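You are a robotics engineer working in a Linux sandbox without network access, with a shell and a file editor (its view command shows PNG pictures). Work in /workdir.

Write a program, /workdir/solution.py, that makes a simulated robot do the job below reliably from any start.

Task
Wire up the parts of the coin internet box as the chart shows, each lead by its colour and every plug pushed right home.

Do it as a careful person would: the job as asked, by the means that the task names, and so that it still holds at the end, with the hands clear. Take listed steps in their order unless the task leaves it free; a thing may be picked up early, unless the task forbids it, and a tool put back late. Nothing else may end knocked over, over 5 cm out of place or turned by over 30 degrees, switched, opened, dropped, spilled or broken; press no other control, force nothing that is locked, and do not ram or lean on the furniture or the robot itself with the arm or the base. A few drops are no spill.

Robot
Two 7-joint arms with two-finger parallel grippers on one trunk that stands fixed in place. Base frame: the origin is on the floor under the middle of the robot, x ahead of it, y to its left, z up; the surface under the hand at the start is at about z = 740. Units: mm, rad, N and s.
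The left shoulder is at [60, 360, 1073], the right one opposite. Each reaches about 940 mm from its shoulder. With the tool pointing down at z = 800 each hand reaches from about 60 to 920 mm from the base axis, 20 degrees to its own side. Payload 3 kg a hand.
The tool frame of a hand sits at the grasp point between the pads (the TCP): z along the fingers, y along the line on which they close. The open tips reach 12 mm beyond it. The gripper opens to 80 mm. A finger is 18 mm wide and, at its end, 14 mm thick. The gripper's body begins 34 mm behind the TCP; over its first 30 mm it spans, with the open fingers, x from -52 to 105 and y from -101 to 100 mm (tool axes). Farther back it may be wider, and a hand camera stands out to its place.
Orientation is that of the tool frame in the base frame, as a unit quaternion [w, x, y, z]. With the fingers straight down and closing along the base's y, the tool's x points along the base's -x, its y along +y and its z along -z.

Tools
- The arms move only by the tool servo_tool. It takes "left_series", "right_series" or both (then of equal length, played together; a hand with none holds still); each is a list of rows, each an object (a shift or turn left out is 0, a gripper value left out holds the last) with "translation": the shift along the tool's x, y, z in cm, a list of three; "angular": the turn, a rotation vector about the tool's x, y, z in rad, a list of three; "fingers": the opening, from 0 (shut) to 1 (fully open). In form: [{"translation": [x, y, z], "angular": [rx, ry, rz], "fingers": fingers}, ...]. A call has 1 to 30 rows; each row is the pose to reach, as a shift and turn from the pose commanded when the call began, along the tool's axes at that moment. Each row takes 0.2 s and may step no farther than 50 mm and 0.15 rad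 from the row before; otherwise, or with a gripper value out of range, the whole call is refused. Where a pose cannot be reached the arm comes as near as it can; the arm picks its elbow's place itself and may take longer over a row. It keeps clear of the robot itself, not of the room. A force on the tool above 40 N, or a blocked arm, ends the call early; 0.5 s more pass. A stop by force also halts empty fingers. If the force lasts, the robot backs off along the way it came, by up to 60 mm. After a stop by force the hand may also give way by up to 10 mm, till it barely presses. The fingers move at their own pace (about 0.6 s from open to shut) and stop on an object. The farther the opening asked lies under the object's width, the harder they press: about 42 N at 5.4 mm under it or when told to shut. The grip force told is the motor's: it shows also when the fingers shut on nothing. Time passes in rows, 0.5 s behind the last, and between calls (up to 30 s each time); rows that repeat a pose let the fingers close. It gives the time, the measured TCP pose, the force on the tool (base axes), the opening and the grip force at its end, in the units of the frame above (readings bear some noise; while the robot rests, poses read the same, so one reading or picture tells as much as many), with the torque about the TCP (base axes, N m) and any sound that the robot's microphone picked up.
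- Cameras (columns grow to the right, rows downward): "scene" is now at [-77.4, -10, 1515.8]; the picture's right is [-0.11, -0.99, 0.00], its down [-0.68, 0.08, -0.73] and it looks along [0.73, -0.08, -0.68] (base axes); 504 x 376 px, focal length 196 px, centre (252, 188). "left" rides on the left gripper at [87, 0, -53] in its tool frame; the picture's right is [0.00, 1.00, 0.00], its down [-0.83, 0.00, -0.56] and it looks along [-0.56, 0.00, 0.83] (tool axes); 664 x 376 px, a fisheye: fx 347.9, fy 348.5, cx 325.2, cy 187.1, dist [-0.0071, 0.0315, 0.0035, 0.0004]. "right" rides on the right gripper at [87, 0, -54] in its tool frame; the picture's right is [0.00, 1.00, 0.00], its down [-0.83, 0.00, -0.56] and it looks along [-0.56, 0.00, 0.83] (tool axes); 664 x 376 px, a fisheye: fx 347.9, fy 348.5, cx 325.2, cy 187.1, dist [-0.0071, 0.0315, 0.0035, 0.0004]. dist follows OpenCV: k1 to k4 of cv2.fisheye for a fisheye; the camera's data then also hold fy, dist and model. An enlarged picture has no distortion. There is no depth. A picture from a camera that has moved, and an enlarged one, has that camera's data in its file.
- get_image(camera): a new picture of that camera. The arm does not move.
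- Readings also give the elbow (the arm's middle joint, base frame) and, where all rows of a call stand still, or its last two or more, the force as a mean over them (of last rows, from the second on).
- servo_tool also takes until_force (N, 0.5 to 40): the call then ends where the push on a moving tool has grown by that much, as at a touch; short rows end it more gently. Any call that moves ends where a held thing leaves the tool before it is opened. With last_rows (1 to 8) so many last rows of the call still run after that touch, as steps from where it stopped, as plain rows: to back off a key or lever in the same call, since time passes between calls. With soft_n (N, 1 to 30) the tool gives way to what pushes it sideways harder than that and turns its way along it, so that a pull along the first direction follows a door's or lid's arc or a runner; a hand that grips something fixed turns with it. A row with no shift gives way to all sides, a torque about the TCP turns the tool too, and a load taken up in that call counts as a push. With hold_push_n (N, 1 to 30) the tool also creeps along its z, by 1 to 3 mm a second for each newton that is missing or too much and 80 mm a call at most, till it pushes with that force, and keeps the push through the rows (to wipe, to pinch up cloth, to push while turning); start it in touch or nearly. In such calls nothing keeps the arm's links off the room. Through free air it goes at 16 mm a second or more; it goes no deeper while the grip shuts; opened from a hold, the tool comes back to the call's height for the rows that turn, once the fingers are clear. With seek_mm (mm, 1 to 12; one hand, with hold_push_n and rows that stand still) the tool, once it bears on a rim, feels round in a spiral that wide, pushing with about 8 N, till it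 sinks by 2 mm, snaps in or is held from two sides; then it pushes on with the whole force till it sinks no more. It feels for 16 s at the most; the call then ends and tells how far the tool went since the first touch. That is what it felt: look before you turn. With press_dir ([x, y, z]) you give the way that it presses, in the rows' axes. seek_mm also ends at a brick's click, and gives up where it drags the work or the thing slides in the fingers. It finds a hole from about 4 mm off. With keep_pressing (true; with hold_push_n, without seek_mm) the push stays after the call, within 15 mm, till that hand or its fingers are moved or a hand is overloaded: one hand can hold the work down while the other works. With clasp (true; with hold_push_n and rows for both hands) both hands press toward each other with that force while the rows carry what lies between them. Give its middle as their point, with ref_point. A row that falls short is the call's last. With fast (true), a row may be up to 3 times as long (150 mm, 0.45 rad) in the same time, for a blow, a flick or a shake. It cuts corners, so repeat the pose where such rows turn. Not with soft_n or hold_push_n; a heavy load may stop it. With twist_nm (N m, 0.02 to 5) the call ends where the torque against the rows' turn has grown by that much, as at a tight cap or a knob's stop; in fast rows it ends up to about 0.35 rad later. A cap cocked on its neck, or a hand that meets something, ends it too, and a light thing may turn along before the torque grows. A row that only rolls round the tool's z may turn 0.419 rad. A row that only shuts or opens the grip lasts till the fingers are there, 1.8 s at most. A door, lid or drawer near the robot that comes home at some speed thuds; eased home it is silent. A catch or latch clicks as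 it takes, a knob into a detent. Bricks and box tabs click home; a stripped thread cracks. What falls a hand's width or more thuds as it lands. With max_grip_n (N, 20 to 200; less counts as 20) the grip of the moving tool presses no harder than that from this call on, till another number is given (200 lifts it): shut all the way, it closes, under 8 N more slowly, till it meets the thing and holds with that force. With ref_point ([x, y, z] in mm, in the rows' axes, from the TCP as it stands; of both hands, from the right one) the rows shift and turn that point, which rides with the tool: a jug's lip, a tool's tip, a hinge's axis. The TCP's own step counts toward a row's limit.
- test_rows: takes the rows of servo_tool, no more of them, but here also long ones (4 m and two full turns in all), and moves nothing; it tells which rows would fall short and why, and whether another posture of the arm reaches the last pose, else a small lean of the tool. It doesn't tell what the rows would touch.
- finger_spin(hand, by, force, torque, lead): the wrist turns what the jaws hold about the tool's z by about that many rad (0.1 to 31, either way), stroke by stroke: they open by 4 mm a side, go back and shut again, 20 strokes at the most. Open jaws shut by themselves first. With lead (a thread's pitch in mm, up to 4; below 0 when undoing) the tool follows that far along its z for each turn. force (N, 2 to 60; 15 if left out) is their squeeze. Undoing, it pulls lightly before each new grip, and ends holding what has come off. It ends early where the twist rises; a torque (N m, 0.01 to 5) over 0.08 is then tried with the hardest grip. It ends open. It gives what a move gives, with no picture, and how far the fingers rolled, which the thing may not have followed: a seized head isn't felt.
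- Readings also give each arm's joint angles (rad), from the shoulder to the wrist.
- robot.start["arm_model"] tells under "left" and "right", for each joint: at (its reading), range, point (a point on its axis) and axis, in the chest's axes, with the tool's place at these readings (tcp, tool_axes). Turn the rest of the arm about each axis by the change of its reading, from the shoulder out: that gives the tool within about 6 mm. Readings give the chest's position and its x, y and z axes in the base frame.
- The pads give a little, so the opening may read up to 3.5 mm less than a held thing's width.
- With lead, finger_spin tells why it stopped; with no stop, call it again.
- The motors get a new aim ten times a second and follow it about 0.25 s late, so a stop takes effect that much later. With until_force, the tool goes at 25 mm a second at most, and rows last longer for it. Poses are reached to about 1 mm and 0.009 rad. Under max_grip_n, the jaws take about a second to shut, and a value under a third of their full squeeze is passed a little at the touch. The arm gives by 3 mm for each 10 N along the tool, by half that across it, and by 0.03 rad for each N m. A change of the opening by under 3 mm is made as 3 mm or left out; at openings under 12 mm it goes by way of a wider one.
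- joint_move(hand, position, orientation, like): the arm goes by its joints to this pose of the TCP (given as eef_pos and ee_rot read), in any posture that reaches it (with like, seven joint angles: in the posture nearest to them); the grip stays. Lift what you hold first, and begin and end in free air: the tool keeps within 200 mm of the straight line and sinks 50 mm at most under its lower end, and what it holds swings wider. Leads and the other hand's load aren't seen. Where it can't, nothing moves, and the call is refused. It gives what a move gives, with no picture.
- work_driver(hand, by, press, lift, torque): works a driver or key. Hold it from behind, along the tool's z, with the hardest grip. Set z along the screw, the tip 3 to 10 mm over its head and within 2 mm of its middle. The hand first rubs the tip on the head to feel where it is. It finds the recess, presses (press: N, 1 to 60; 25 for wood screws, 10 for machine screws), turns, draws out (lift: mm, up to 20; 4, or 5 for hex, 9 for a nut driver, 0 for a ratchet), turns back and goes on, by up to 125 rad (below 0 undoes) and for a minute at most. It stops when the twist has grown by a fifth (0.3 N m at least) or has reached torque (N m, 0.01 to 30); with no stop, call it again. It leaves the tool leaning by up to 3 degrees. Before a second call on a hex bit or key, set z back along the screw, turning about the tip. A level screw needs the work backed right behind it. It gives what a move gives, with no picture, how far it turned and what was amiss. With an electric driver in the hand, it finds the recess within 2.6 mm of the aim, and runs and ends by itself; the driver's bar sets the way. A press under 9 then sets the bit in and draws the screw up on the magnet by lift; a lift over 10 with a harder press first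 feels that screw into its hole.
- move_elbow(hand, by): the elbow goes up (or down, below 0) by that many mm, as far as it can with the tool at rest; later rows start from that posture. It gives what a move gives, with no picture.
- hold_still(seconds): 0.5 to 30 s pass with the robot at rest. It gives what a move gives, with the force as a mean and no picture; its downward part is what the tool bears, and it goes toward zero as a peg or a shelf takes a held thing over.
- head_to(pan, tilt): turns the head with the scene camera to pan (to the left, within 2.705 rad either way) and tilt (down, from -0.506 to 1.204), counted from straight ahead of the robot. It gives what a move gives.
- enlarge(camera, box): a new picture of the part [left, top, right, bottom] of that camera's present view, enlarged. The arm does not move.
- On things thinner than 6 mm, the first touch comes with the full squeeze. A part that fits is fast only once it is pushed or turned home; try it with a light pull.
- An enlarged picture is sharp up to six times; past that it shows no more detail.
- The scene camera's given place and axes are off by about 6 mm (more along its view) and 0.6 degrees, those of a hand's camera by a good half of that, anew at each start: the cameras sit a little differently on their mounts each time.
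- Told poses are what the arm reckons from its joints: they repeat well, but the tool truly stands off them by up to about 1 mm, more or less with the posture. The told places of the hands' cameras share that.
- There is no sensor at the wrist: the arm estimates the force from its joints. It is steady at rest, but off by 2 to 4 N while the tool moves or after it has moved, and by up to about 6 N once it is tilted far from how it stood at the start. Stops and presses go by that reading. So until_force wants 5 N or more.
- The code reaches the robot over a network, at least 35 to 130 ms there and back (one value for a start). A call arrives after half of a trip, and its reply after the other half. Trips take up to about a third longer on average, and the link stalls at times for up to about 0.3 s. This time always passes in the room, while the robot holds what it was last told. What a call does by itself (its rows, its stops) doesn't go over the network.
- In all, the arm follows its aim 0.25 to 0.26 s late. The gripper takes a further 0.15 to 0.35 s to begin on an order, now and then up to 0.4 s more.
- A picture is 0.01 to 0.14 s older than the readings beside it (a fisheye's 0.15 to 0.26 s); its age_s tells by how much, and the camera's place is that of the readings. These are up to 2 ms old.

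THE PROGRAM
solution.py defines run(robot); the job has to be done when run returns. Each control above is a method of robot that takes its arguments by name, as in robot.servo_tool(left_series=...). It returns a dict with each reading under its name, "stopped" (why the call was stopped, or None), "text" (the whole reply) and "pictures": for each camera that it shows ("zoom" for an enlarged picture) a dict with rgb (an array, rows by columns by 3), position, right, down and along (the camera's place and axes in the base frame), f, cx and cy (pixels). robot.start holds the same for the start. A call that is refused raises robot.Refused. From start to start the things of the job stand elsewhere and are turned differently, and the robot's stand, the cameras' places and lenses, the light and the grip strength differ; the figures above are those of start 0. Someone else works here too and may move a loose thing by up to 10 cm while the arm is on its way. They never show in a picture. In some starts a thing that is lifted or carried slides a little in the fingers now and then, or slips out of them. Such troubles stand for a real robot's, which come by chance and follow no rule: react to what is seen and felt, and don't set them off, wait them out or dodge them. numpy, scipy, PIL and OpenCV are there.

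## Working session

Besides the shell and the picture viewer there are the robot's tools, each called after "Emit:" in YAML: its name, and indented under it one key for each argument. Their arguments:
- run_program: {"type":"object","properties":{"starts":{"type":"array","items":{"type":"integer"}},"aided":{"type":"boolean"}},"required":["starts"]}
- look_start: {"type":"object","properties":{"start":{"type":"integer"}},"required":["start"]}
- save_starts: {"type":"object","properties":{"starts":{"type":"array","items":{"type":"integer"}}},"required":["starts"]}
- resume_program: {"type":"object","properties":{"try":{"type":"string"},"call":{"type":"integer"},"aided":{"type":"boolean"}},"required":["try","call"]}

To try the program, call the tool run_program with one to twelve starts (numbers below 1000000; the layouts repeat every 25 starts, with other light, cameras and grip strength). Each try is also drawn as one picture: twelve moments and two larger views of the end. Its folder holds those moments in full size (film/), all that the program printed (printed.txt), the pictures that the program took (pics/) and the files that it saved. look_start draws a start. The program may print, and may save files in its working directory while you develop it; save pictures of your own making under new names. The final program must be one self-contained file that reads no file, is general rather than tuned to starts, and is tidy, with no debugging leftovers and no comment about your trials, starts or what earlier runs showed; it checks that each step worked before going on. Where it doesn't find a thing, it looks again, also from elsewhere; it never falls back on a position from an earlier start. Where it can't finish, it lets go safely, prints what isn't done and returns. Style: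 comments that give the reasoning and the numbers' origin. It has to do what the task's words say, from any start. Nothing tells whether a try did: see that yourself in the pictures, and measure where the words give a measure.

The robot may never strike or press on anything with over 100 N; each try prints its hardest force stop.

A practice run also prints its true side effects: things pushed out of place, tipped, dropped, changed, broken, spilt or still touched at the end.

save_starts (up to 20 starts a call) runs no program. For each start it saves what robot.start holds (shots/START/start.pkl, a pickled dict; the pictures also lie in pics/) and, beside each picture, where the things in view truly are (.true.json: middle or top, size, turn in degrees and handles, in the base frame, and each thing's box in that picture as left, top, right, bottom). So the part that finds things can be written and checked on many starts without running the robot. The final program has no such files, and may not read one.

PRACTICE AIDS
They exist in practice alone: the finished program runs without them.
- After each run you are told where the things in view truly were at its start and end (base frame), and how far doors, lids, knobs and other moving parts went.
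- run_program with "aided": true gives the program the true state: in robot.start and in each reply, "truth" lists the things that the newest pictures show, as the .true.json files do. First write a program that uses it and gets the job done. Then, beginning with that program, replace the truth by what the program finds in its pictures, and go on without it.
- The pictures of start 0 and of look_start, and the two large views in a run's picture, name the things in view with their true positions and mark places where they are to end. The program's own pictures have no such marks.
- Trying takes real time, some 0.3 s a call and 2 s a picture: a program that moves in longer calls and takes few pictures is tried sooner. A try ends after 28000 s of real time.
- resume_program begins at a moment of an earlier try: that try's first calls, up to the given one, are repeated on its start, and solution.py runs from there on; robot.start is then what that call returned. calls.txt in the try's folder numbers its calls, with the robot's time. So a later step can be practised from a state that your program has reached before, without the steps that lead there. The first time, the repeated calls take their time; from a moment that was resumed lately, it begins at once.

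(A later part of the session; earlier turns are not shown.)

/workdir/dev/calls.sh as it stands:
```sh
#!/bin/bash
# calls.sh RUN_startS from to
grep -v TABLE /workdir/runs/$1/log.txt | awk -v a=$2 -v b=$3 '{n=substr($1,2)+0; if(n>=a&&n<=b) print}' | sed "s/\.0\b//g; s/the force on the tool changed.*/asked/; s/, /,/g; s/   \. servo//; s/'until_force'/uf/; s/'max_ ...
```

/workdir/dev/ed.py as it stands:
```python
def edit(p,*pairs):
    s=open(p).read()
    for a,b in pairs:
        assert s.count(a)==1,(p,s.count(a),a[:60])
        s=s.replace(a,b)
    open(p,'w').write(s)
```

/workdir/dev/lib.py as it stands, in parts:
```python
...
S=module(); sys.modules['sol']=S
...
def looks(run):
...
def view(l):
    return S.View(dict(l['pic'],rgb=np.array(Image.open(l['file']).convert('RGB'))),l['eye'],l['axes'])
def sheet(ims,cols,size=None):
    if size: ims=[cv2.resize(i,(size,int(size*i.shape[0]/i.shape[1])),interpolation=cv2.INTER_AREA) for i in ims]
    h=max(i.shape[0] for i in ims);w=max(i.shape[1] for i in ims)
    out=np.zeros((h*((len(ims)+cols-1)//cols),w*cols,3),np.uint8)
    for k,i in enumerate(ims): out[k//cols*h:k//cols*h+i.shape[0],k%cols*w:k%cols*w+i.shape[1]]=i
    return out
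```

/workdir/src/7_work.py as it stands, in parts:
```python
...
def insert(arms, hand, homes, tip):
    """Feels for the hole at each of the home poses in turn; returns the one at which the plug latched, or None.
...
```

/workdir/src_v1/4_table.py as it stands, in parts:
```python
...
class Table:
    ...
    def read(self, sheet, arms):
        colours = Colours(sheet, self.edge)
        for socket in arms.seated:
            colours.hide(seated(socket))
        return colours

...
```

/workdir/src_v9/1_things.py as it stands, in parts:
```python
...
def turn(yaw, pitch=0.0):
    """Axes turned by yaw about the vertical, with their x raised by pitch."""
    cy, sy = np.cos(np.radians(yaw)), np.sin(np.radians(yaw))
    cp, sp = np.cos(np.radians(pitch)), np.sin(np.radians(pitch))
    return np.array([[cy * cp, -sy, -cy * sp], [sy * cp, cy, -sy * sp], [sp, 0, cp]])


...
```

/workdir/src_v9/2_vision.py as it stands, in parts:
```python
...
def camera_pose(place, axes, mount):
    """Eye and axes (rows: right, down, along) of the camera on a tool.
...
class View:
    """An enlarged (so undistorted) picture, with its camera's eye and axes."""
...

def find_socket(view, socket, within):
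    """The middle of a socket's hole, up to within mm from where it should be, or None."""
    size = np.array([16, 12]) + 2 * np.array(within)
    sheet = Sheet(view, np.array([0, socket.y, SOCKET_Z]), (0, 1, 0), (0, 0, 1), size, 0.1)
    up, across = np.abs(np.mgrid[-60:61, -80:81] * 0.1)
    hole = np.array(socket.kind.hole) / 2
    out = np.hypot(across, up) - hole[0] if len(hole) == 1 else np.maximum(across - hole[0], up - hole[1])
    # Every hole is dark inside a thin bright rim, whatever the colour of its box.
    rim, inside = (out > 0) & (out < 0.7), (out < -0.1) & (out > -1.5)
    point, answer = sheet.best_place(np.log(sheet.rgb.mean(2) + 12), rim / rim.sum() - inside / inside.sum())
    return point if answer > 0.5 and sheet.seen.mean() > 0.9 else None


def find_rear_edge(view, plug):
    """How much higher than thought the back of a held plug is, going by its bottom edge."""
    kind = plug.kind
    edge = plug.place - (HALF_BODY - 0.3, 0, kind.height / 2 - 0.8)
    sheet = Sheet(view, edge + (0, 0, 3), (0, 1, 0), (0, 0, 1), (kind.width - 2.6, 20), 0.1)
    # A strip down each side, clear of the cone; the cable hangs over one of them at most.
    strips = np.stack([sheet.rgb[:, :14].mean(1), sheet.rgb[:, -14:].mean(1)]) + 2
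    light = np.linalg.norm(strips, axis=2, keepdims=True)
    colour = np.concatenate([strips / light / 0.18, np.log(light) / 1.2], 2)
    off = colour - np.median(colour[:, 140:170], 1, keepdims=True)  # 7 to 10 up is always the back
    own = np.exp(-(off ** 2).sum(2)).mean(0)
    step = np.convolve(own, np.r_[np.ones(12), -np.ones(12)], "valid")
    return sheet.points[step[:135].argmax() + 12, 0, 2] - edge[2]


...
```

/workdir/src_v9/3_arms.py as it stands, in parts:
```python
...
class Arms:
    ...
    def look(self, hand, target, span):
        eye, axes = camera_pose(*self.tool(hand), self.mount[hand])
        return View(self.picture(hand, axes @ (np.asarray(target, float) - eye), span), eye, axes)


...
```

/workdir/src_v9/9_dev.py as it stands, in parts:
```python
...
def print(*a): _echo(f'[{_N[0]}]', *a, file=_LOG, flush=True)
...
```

View /workdir/dev/t.png

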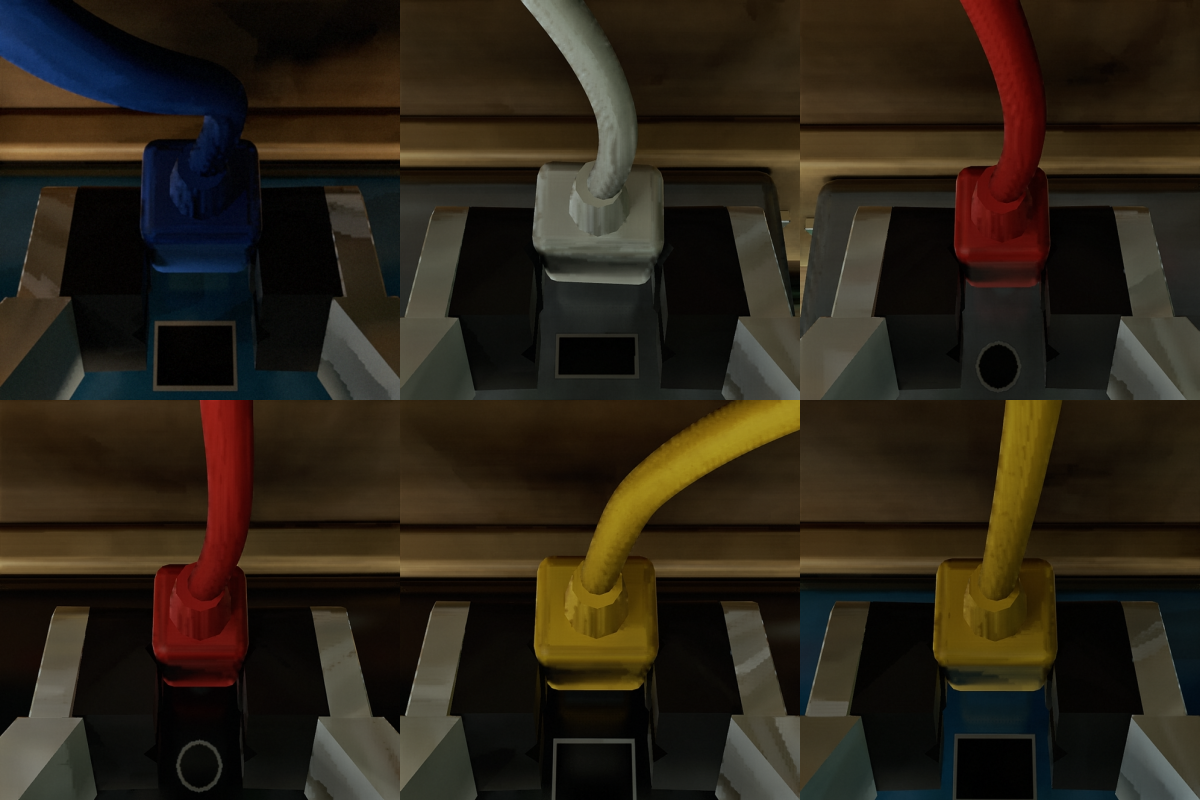

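```bash
cd /workdir && grep -n "^class Sheet" -A36 src/2_vision.py; cat > /tmp/v.py <<'EOF'
import sys; sys.path.insert(0,'dev')
from lib import *
import inspect
src=open('src/2_vision.py').read();a=src.index('def find_socket');b=src.index('def find_rear_edge')
exec(src[a:b].replace('return point if answer > 0.5 and sheet.seen.mean() > 0.9 else None','return point,answer,sheet.seen.mean()').replace('def find_socket','def fs'),S.__dict__)
for d in sorted(glob.glob('runs/045_*')+glob.glob('runs/039_*')):
    r=d.split('/')[1];out=[]
    for l in looks(r):
        if l['span']!=26: continue
        s=min(S.SOCKETS,key=lambda s:abs(s.y-l['target'][1]));v=view(l)
        h,a,f=S.fs(v,s,(3,3))
        if a<=.5 or f<=.9: out.append(f"{l['hand'][0]}{h[1]-s.y:.1f},{h[2]-S.SOCKET_Z:.1f}|{a:.1f}|{f:.2f}")
    if out: print(r[4:],*out)
EOF
python3 /tmp/v.py
```

```text
28:class Sheet:
29-    """A view redrawn to scale on a plane, step mm to the pixel.
30-
31-    The plane runs through centre; columns grow along across and rows along up.
32-    """
33-
34-    def __init__(self, view, centre, across, up, size, step):
35-        self.view, self.eye, self.step = view, view.eye, step
36-        self.basis = np.array([across, up], float)
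37-        self.normal = np.cross(across, up)
38-        half = np.round(np.array(size) / 2 / step).astype(int)
39-        self.origin = centre - half * step @ self.basis
40-        grid = np.stack(np.meshgrid(np.arange(2 * half[0] + 1), np.arange(2 * half[1] + 1)), -1)
41-        self.points = self.origin + grid * step @ self.basis
42-        source = view.pixels(self.points).astype(np.float32)
43-        rgb = np.asarray(view.picture["rgb"], np.float32)
44-        self.seen = ((source >= 0) & (source <= np.array(rgb.shape[1::-1]) - 1)).all(-1)
45-        self.rgb = cv2.remap(rgb, source, None, cv2.INTER_LINEAR, borderMode=cv2.BORDER_REPLICATE)
46-
47-    def pixels(self, points):
48-        """Where points on or off the plane show in this sheet."""
49-        rays = points - self.eye
50-        reach = (self.origin - self.eye) @ self.normal / (rays @ self.normal)
51-        return (self.eye + rays * reach[..., None] - self.origin) @ self.basis.T / self.step
52-
53-    def best_place(self, image, pattern):
54-        """The point where a pattern of weights (odd-sized) answers most, and its answer."""
55-        answers = cv2.matchTemplate(image.astype(np.float32), pattern.astype(np.float32), cv2.TM_CCORR)
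56-        _, answer, _, (column, row) = cv2.minMaxLoc(answers)
57-        point = row + pattern.shape[0] // 2, column + pattern.shape[1] // 2
58-        return self.points[point], answer if self.seen[point] else 0.0
59-
60-
61-def find_finger_mark(view, side):
62-    """The direction, in camera axes, of one finger's mark (view in tool axes), or None."""
63-    # The window allows for a camera that sits 10 mm off.
64-    sheet = Sheet(view, FINGER_MARK * (1, side, 1), (0, side, 0), (0, 0, 1), (32, 42), 0.1)
start253 l0.6,0.7|1.0|0.69 l1.0,0.8|1.1|0.70
start255 l1.0,0.2|1.5|0.89
start261 r-0.1,-0.6|1.5|0.81 r0.1,-0.7|1.6|0.82 l0.5,0.3|1.6|0.85
start267 r-1.2,-0.4|1.6|0.75 r-1.1,-0.6|0.7|0.79 r-1.0,0.0|1.5|0.79 l0.7,0.1|1.6|0.90 r-0.8,0.1|1.5|0.89 r-0.8,0.3|1.4|0.78 r-1.0,-0.8|1.5|0.74
start271 r0.3,0.1|1.1|0.89 r0.3,0.1|0.9|0.89 r0.4,0.3|1.1|0.87 r0.5,0.1|1.1|0.87
start274 l0.1,0.0|1.4|0.87
start279 l-0.4,0.1|1.5|0.87
start280 r-0.4,0.3|1.2|0.88 r-0.4,0.2|1.2|0.79 r-0.3,0.4|1.1|0.80 r-0.7,0.3|1.0|0.73 r-0.6,0.4|1.4|0.78
start286 r-0.1,-0.6|1.7|0.89 l0.8,0.3|1.6|0.89 r0.3,-0.4|1.6|0.89
start291 r1.4,-0.7|1.6|0.89 l-1.3,0.2|1.7|0.86 r1.5,-1.9|1.5|0.88
start296 r0.2,0.1|1.1|0.82 r0.3,0.2|1.4|0.85 r0.3,0.4|1.5|0.84 r0.1,0.2|1.7|0.84 r0.2,0.0|1.1|0.82 r0.3,0.1|1.9|0.78
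start299 r-0.5,-0.1|0.8|0.87 r-0.4,-0.3|1.5|0.85 r-0.8,-0.3|1.5|0.88 r-0.5,-0.4|1.4|0.89 r-0.5,-0.2|1.6|0.85
start305 r0.3,-0.2|1.2|0.78 r0.5,0.4|1.3|0.82 r0.3,0.0|1.1|0.81 r0.5,0.1|1.5|0.80 r0.4,0.0|0.8|0.81
start330 l-0.2,0.0|1.3|0.79 l-0.3,0.1|1.4|0.76
start346 r-0.2,0.4|1.1|0.83 r-0.5,0.5|1.1|0.82 r-0.1,0.3|1.2|0.87 l0.3,-0.1|1.0|0.72 r-0.3,0.3|1.4|0.82 r-0.3,0.5|0.9|0.82 r-0.6,0.1|1.6|0.81
```

```bash
cd /workdir && python3 - <<'EOF'
import sys; sys.path.insert(0,'dev')
from ed import edit
edit('src/2_vision.py',('answer > 0.5 and sheet.seen.mean() > 0.9 else None','answer > 0.5 and sheet.seen.mean() > 0.65 else None'))
EOF
cat > /tmp/v.py <<'EOF'
import sys; sys.path.insert(0,'dev')
from lib import *
src=open('src/2_vision.py').read();a=src.index('def find_socket');b=src.index('def find_rear_edge')
exec(src[a:b].replace('return point if answer > 0.5 and sheet.seen.mean() > 0.65 else None','return point,answer,sheet.seen.mean()').replace('def find_socket','def fs'),S.__dict__)
E={0:[],1:[]}
for d in sorted(glob.glob('runs/045_*')+glob.glob('runs/039_*')):
    r=d.split('/')[1];L=looks(r);last=L[-1];mount={l['hand']:l['mount'] for l in L}
    for l in L:
        if l['span']!=115 or l['n']>20: continue
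        p,ax=l['tool'];p=l['origin']+S.turn(l['yaw'])@p;ax=S.turn(l['yaw'])@ax
        p=(p-last['origin'])@S.turn(last['yaw']);ax=S.turn(last['yaw']).T@ax
        v=S.View(view(l).picture,*S.camera_pose(p,ax,mount[l['hand']]))
        for s in S.SOCKETS:
            h,a,f=S.fs(v,s,(4,4))
            if a>.5 and f>.65: E[int(f>.9)].append(np.hypot(h[1]-s.y,h[2]-S.SOCKET_Z))
for k,v in E.items(): print(k,len(v),np.percentile(v,[50,90,100]).round(2))
EOF
python3 /tmp/v.py
```

```text
0 2 [0.7  0.72 0.72]
1 408 [0.22 0.57 1.14]
```

```bash
cd /workdir && dev/calls.sh 045_start321 338 358 100 | grep -v text; dev/calls.sh 045_start346 66 100 100 | grep -v text
```

```text
[338] r 6 [-181,-181.6,33.8] F [-2.7,0.3,-0.5] o 34.5 
[339] r 8 {uf: 7} [-181.2,-182.8,20.1] F [-2.2,-0.5,0.7] o 34.5 
[340] r 1 {mg: 20} [-181,-182,20.1] F [-1.5,-0.5,-0.3] o 11.4 
[341] r 1 {mg: 200} [-181,-182.1,20.1] F [-1.4,-0.5,-0.3] o 11.2 
[342] r 19 {uf: 12} [-36.8,-354.8,40.7] F [-0.1,0.3,-1.7] o 11.2 
[343] r 4 {uf: 12} [-36.8,-354.7,40.9] F [0.2,0.4,-2] o 11.2 
[344] hole [0.2 3.8] home -18.3 hold [ 2.1 -0. 13.9] droop 0
[345] r 2 [-37,-354.7,59.7] F [0,0.8,-0.5] o 11.2 
[346] r 18 {uf: 9} [-22.4,-354.3,58.7] F [-0.9,-1.5,-3.8] o 11.2 row 14 : F asked
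[347] r 19 {uf: 18} [-21.2,-354.4,60.2] F [-3.5,-2.9,-0.7] o 11.2 row 11 : F asked
[348] r 30 {uf: 27} [-12.6,-354.6,59.7] F [-20.7,-1.3,0.6] o 11.4 
[349] r 5 {uf: 33} [-12.5,-354.6,59.7] F [-26.4,-0.6,2] o 11.2 
[350] r 17 {uf: 35} [-35.9,-354,60.4] F [1.2,-0.8,0.4] o 11.2 
[351] r 4 {uf: 12} [-36,-354.7,40.6] F [-0.1,-1.2,-0.7] o 11.2 
[352] hole [0.4 3.7] home -18.3 hold [ 2.1 -0. 13.9] droop 0
[353] r 2 [-36.8,-354.1,60] F [-2,-0.8,-0.8] o 11.2 
[354] r 18 {uf: 9} [-13.7,-354.7,60.1] F [-8.4,0.3,-1.7] o 11.2 
[355] r 4 {uf: 18} [-13.3,-354.7,60.1] F [-17.5,0.9,0.6] o 11.2 
[356] r 6 {uf: 27} [-12.8,-354.7,60.2] F [-23.6,0.4,3] o 11.4 
[357] r 5 {uf: 33} [-12.7,-354.7,60.3] F [-28.2,-0.8,4] o 11.4 
[358] r 16 {uf: 35} [-36.1,-354.7,60.2] F [-0.2,-1.9,-1] o 11.2 
[358] Setback: the red plug did not latch in MODEM 12V
[66] l 8 [-82.1,38,34.6] F [0.2,-2,2.3] o 36.7 
[67] l 8 {uf: 7} [-81.7,38.2,19.3] F [0.7,-1.8,1.8] o 36.7 
[68] l 1 {mg: 20} [-81.7,38.2,19.3] F [0.7,-1.6,1.9] o 14.6 
[69] l 1 {mg: 200} [-81.7,38.2,19.3] F [0.6,-1.7,1.8] o 14.3 
[70] l 20 {uf: 12} [-44.4,179.8,39.4] F [-0.7,-1,0] o 14.3 
[71] l 4 {uf: 12} [-44.7,180.2,40.3] F [0.3,-0.7,-0.2] o 14.3 
[72] hole [ 0.3 -5.5] home -24 hold [-1.5 0. 16.3] droop 0
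[73] l 1 [-45,180.3,50.1] F [0.7,0.4,-0.5] o 14.3 
[74] l 20 {uf: 9} [-37.3,180.2,51.2] F [-0.2,-0.8,0.2] o 14.3 row 9 : F asked
[75] l 30 {uf: 18} [-37.5,179.7,50.6] F [-1.3,-1.1,-0.7] o 14.3 row 9 : F asked
[76] l 4 {uf: 35} [-44.6,180.1,50.3] F [0.9,0.7,-0.6] o 14.3 
[77] l 1 [-44.1,180.9,54.9] F [-0.8,-0.9,-0.7] o 14.3 
[78] l 20 {uf: 9} [-33.3,180.5,54.1] F [1.2,-2.8,0.7] o 14.3 row 12 : F asked
[79] l 27 {uf: 18} [-31.3,180,53.6] F [-2.3,-0.2,-0.8] o 14.3 row 11 : F asked
[80] l 30 {uf: 27} [-31.1,179.8,53.5] F [-2.3,-0.7,0.2] o 14.3 row 15 : F asked
[81] l 30 {uf: 33} [-30.8,179.9,53.1] F [-1.8,-1.8,-2.9] o 14.3 row 17 : F asked
[82] l 8 {uf: 35} [-43.9,181.6,55.6] F [1,-0.9,0.6] o 14.3 
[83] l 4 {uf: 12} [-44.6,180.7,41.8] F [-0.1,-0.2,0.1] o 14.3 
[84] hole [ 0.3 -5.1] home -25.9 hold [-1.5 0. 16.3] droop 11.7
[85] l 2 [-46.4,181,52.8] F [-0.9,-0.1,-1.9] o 14.3 
[86] l 20 {uf: 9} [-38.9,180.6,51.9] F [-1,-0.4,-0.3] o 14.3 row 9 : F asked
[87] l 30 {uf: 18} [-38.8,180.6,51.7] F [-1.1,0.6,0.2] o 14.3 row 9 : F asked
[88] l 4 {uf: 35} [-44.5,181.3,52.8] F [1.6,-0.7,-0.4] o 14.3 
[89] l 2 [-45.2,179.8,57.4] F [0.3,-0.6,-1.3] o 14.3 
[90] l 20 {uf: 9} [-33.4,180,55] F [-0.2,-0.7,-1.4] o 14.3 row 12 : F asked
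[91] l 27 {uf: 18} [-31.2,180,55] F [-2.8,-0.8,-3.6] o 14.3 row 12 : F asked
[92] l 30 {uf: 27} [-31,180,54.8] F [-3.4,-1.9,-2.8] o 14.3 row 15 : F asked
[93] l 30 {uf: 33} [-30.5,179.9,55] F [-5.2,-0.8,0.5] o 14.3 row 17 : F asked
[94] l 8 {uf: 35} [-44.2,180,54.4] F [0,-0.2,-0.3] o 14.3 
[94] Setback: the blue plug did not latch in ANTENNA LAN
[95] l 13 {uf: 18} [-81.8,38.3,34.9] F [1.1,-0.6,1.8] o 14.3 
[96] l 8 {uf: 7} [-81.6,38.4,20.1] F [1.4,-1.1,3.7] o 14.3 
[97] l 1 {mg: 200} [-81.6,38.4,20] F [1.4,-1.3,2.4] o 37.2 
[98] l 1 {mg: 200} [-81.6,38.5,20.1] F [1.4,-1.3,2.5] o 37.2 
[99] l 9 {uf: 12} [-91.8,38.3,79.1] F [0.8,-2.2,1] o 37.2 
[100] l 5 {uf: 12} [-136.8,37.5,214.9] F [0.9,-2.9,0.1] o 79.8 
```

```bash
cd /workdir && ./build.sh final && python3 - <<'EOF'
import ast,re,collections
s=open('solution.py').read();t=ast.parse(s)
names=set()
for n in ast.walk(t):
    if isinstance(n,(ast.FunctionDef,ast.ClassDef)): names.add(n.name)
    if isinstance(n,(ast.Import,ast.ImportFrom)): names|={(a.asname or a.name) for a in n.names}
for n in t.body:
    if isinstance(n,ast.Assign):
        for x in ast.walk(n.targets[0]):
            if isinstance(x,ast.Name): names.add(x.id)
print([n for n in names if len(re.findall(r'\b'+n+r'\b',s))<2])
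print([i for i,l in enumerate(s.split('\n')) if len(l)>120])
for f in ast.walk(t):
    if isinstance(f,ast.FunctionDef):
        st={x.id for x in ast.walk(f) if isinstance(x,ast.Name) and isinstance(x.ctx,ast.Store)}|{a.arg for a in f.args.args}
        ld={x.id for x in ast.walk(f) if isinstance(x,ast.Name) and isinstance(x.ctx,ast.Load)}
        if st-ld-{'_','self'}: print(f.name,st-ld)
EOF
grep -n "seek_mm\|\.latches" solution.py; cat src/1_things.py
```

```text
2065 solution.py
[]
[]
546:        self.latches = Counter()  # how often each has latched
628:            self.aim[hand] = self.measured(hand) if stopped or "seek_mm" in options else self.to_base(poses[-1])
910:            if gap is None or (gap > 3 and arms.latches[socket] < 3):
1960:    arms.latches[socket] += 1
"""Wires up the coin internet box as its chart shows.

The hands first calibrate their cameras and measure where the board stands.
Then one loop runs until every plug is home: look the table over, pick the
easiest next step, do it, and check it.  A step is one of
  - fetch: carry a plug that lies too near the boxes, or in the way, into the open,
  - roll: turn a flat plug that lies on its side back onto its face,
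  - bend: the same for a plug whose other end is in, by bending its cable,
  - tug: draw a plug that can't be gripped into the open by its cable,
  - haul: lift a plug that hangs over the table's edge back by its cable,
  - plug in: grip a plug by its sides, line it up by sight and push it home,
  - press: push home a plug that has come loose in its socket.
Nothing is carried over from step to step but which sockets are filled, so a
lead that is moved or dropped is simply found again by the next look.

Lengths are in mm and angles in degrees.  Places are in the board's frame: the
origin lies on the table under the middle of the timer's face, x points into
the boxes, y to the left and z up.  A hand's pose is [x, y, z, yaw, pitch].
"""
import contextlib
import functools
import itertools
from collections import Counter, namedtuple

import cv2
import numpy as np
from scipy.optimize import least_squares
from scipy.spatial.transform import Rotation

# ---------------------------------------------------------------- the things
# Sizes of the kit are measured from pictures with calibrated hand cameras.

TABLE_Z = 740.0  # the task's figure; the sockets' measured height refines it

# width and height of the body; length, width and height of the metal tip;
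# outer size of the socket's hole (one figure: round)
Kind = namedtuple("Kind", "width height tip tip_width tip_height hole")
RJ45 = Kind(15, 13, 13, 11.7, 8.0, (12.9, 9.2))
USB = Kind(17, 12, 9, 12.0, 4.5, (13.2, 5.7))
BARREL = Kind(12, 12, 10, 5.5, 5.5, (6.7,))
PIN = Kind(12, 12, 14, 3.0, 3.0, (4.7,))
HALF_BODY = 14.0  # every plug's body is 28 long ...
RELIEF = 10.0  # ... with a cone of this length leading to the cable
CABLE = 4.0  # the cables' diameter

# The chart: which colour goes to which socket.  Each lead's sockets are listed
# from left to right.  The grey lead's other end is fixed in the coin slot.
Socket = namedtuple("Socket", "name colour kind y")
SOCKETS = (
    Socket("ANTENNA LAN", "blue", RJ45, 180),
    Socket("TIMER COIN", "grey", PIN, 78),
    Socket("TIMER ANT", "blue", RJ45, 26),
    Socket("TIMER NET", "yellow", RJ45, -26),
    Socket("TIMER 5V", "white", BARREL, -78),
    Socket("POWER UNIT 5V", "white", USB, -182),
    Socket("POWER UNIT 12V", "red", BARREL, -238),
    Socket("MODEM 12V", "red", BARREL, -355),
    Socket("MODEM LAN", "yellow", RJ45, -415),
)
SOCKET_Z = 43.0
HOME_X = -HALF_BODY - 0.3  # middle of a plug's body that sits flush with the face
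CABLE_LENGTH = {"grey": 290, "blue": 290, "yellow": 550, "white": 270, "red": 270}
LOOP_DEPTH = {"grey": 80, "blue": 142, "yellow": 195, "white": 145, "red": 140}  # with both ends in
GREY_OUTLET = np.array([0.0, 285.0, 24.0])

TIMER_WIDTH = 220.0
BOARD_X, BOARD_Z = -6.0, 9.0  # the front edge and the top of the board
# Fixed obstacles as (low corner, high corner).
FIXTURES = (
    ((-900, -1500, -100), (900, 1500, 0)),  # table
    ((BOARD_X, -490, 0), (200, 350, BOARD_Z)),  # board
    ((-9, 252, 0), (200, 318, 132)),  # coin slot, with room for its button
    ((0, 142, 0), (200, 218, 168)),  # antenna
    ((0, -111, 0), (200, 111, 92)),  # timer
    ((0, -275, 0), (200, -145, 92)),  # power unit
    ((0, -461, 0), (200, -309, 92)),  # modem
    ((170, -900, 0), (900, 900, 400)),  # the chart, somewhere behind
)

# ----------------------------------------------------------------- the hands
# In tool axes.  Figures from the task, and from pictures of the other hand.

HANDS = ("left", "right")
SIDE = {"left": 1, "right": -1}
SHOULDER = np.array([60.0, 360.0, 1073.0])  # the left one, in the base frame
FULL_OPENING = 80.0
FINGERS_DOWN = np.diag([-1.0, 1.0, -1.0])
CAMERA_PLACE = np.array([87.0, 0.0, -53.5])
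CAMERA_AXES = np.array([[0, 1, 0], [-0.8267, 0, -0.5627], [-0.5627, 0, 0.8267]])
# The corner at the tip of an open finger where white backing meets black pad.
FINGER_MARK = np.array([9.1, 49.2, 9.9])
PAD_EDGE = np.array([9.0, 0.0, 12.0])  # the pads' lowest edge when the hand leans


class Setback(Exception):
    """A step didn't go as planned; the main loop looks again and goes on."""


class OnItsSide(Setback):
    """A flat plug measures as thin as if it lay on its side."""


# ------------------------------------------------------------------ geometry


def turn(yaw, pitch=0.0):
    """Axes turned by yaw about the vertical, with their x raised by pitch."""
    cy, sy = np.cos(np.radians(yaw)), np.sin(np.radians(yaw))
    cp, sp = np.cos(np.radians(pitch)), np.sin(np.radians(pitch))
    return np.array([[cy * cp, -sy, -cy * sp], [sy * cp, cy, -sy * sp], [sp, 0, cp]])


def tool_axes(pose):
    """At yaw 0 the jaws close along y, and pitch leans the fingers forward."""
    return turn(pose[3], pose[4]) @ FINGERS_DOWN


def pose_with(point, place, yaw, pitch):
    """The pose that brings a point of the tool to a place."""
    axes = turn(yaw, pitch) @ FINGERS_DOWN
    return np.r_[np.asarray(place, float) - axes @ point, yaw, pitch]


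def shifted(pose, x=0.0, y=0.0, z=0.0):
    return pose + np.array([x, y, z, 0, 0])


def wrapped(angle, middle=0.0):
    """The same direction, within half a turn of middle."""
    return (angle - middle + 180) % 360 - 180 + middle


def wrist_yaw(hand, yaw):
    """That yaw, counted within the wrist's range."""
    return wrapped(yaw, -58 * SIDE[hand])


def box_skin(low, high, spacing):
    """Points all over the surface of a box."""
    ticks = [np.linspace(a, b, int(np.ceil((b - a) / spacing)) + 1) for a, b in zip(low, high)]
    grid = np.stack(np.meshgrid(*ticks), -1).reshape(-1, 3)
    return grid[(np.isclose(grid, low) | np.isclose(grid, high)).any(1)]


FINGER_SKIN = np.vstack([
    box_skin((-9, 0, -7), (9, 14.5, 12), 3),
    box_skin((-10, 5, -16), (10, 20, -7), 5),
    box_skin((-10.5, 0, -34), (10.5, 26.5, -16), 6),
])
BODY_SKIN = np.vstack([
    box_skin((-22, -101, -64), (22, 101, -34), 8),
    box_skin((-32, -101, -100), (32, 101, -64), 12),
    box_skin((-52, -17, -80), (-24, 17, -44.5), 6),  # the black box opposite the camera
    box_skin((22, -13, -90), (85, 13, -62), 10),  # the camera's bracket
    box_skin((-13, -13.5, -24), (13, 13.5, 0), 4) @ CAMERA_AXES + (87.5, 0, -54.7),  # the camera
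    box_skin((-46, -46, -260), (46, 46, -100), 16),  # the wrist
])


def hand_points(pose, opening):
    """The skin of a hand at that pose."""
    finger = FINGER_SKIN + (0, opening / 2, 0)
    return np.vstack([finger, finger * (1, -1, 1), BODY_SKIN]) @ tool_axes(pose).T + pose[:3]


def gap_to_box(points, low, high):
    """How far the nearest point stays out of a box (below 0: is inside it)."""
    return np.maximum(np.subtract(low, points), points - high).max(1).min()


class Plug:
    """A plug of some colour and kind: the middle of its body, and where it points."""

    def __init__(self, colour, kind, place, heading, match=0.0):
        self.colour, self.kind, self.match = colour, kind, match
        self.place, self.heading = np.array(place, float), heading
        self.light = 0.0  # its brightness, as a log ratio to the wood
        self.covered = 0.0  # the share of it that lies under other leads

    def gap_to(self, points):
        """How far the points stay from the body, the tip and the cable's cone."""
        kind = self.kind
        local = (points - self.place) @ turn(self.heading)
        body = np.array([HALF_BODY, kind.width / 2, kind.height / 2])
        tip = np.array([HALF_BODY + kind.tip, kind.tip_width / 2, kind.tip_height / 2])
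        cone = np.array([HALF_BODY + RELIEF, 3.0, 3.0])
        return min(gap_to_box(local, -body, body),
                   gap_to_box(local, -tip * (0, 1, 1), tip),
                   gap_to_box(local, -cone, cone * (0, 1, 1)))


def seated(socket, gap=0.0):
    """The plug as it sits in that socket."""
    return Plug(socket.colour, socket.kind, (HOME_X - gap, socket.y, SOCKET_Z), 0.0)
```

```bash
cd /workdir && python3 - <<'EOF'
import sys; sys.path.insert(0,'dev')
from ed import edit
edit('src/3_arms.py',('if stopped or "seek_mm" in options else','if stopped else'))
edit('src/1_things.py',('''Nothing is carried over from step to step but which sockets are filled, so a
lead that is moved or dropped is simply found again by the next look.''','''No lead's place is carried over from step to step, so one that is moved or
dropped is simply found again by the next look.'''))
EOF
./build.sh final && rm -rf src_v10 && cp -r src src_v10
```

```text
2065 solution.py
```

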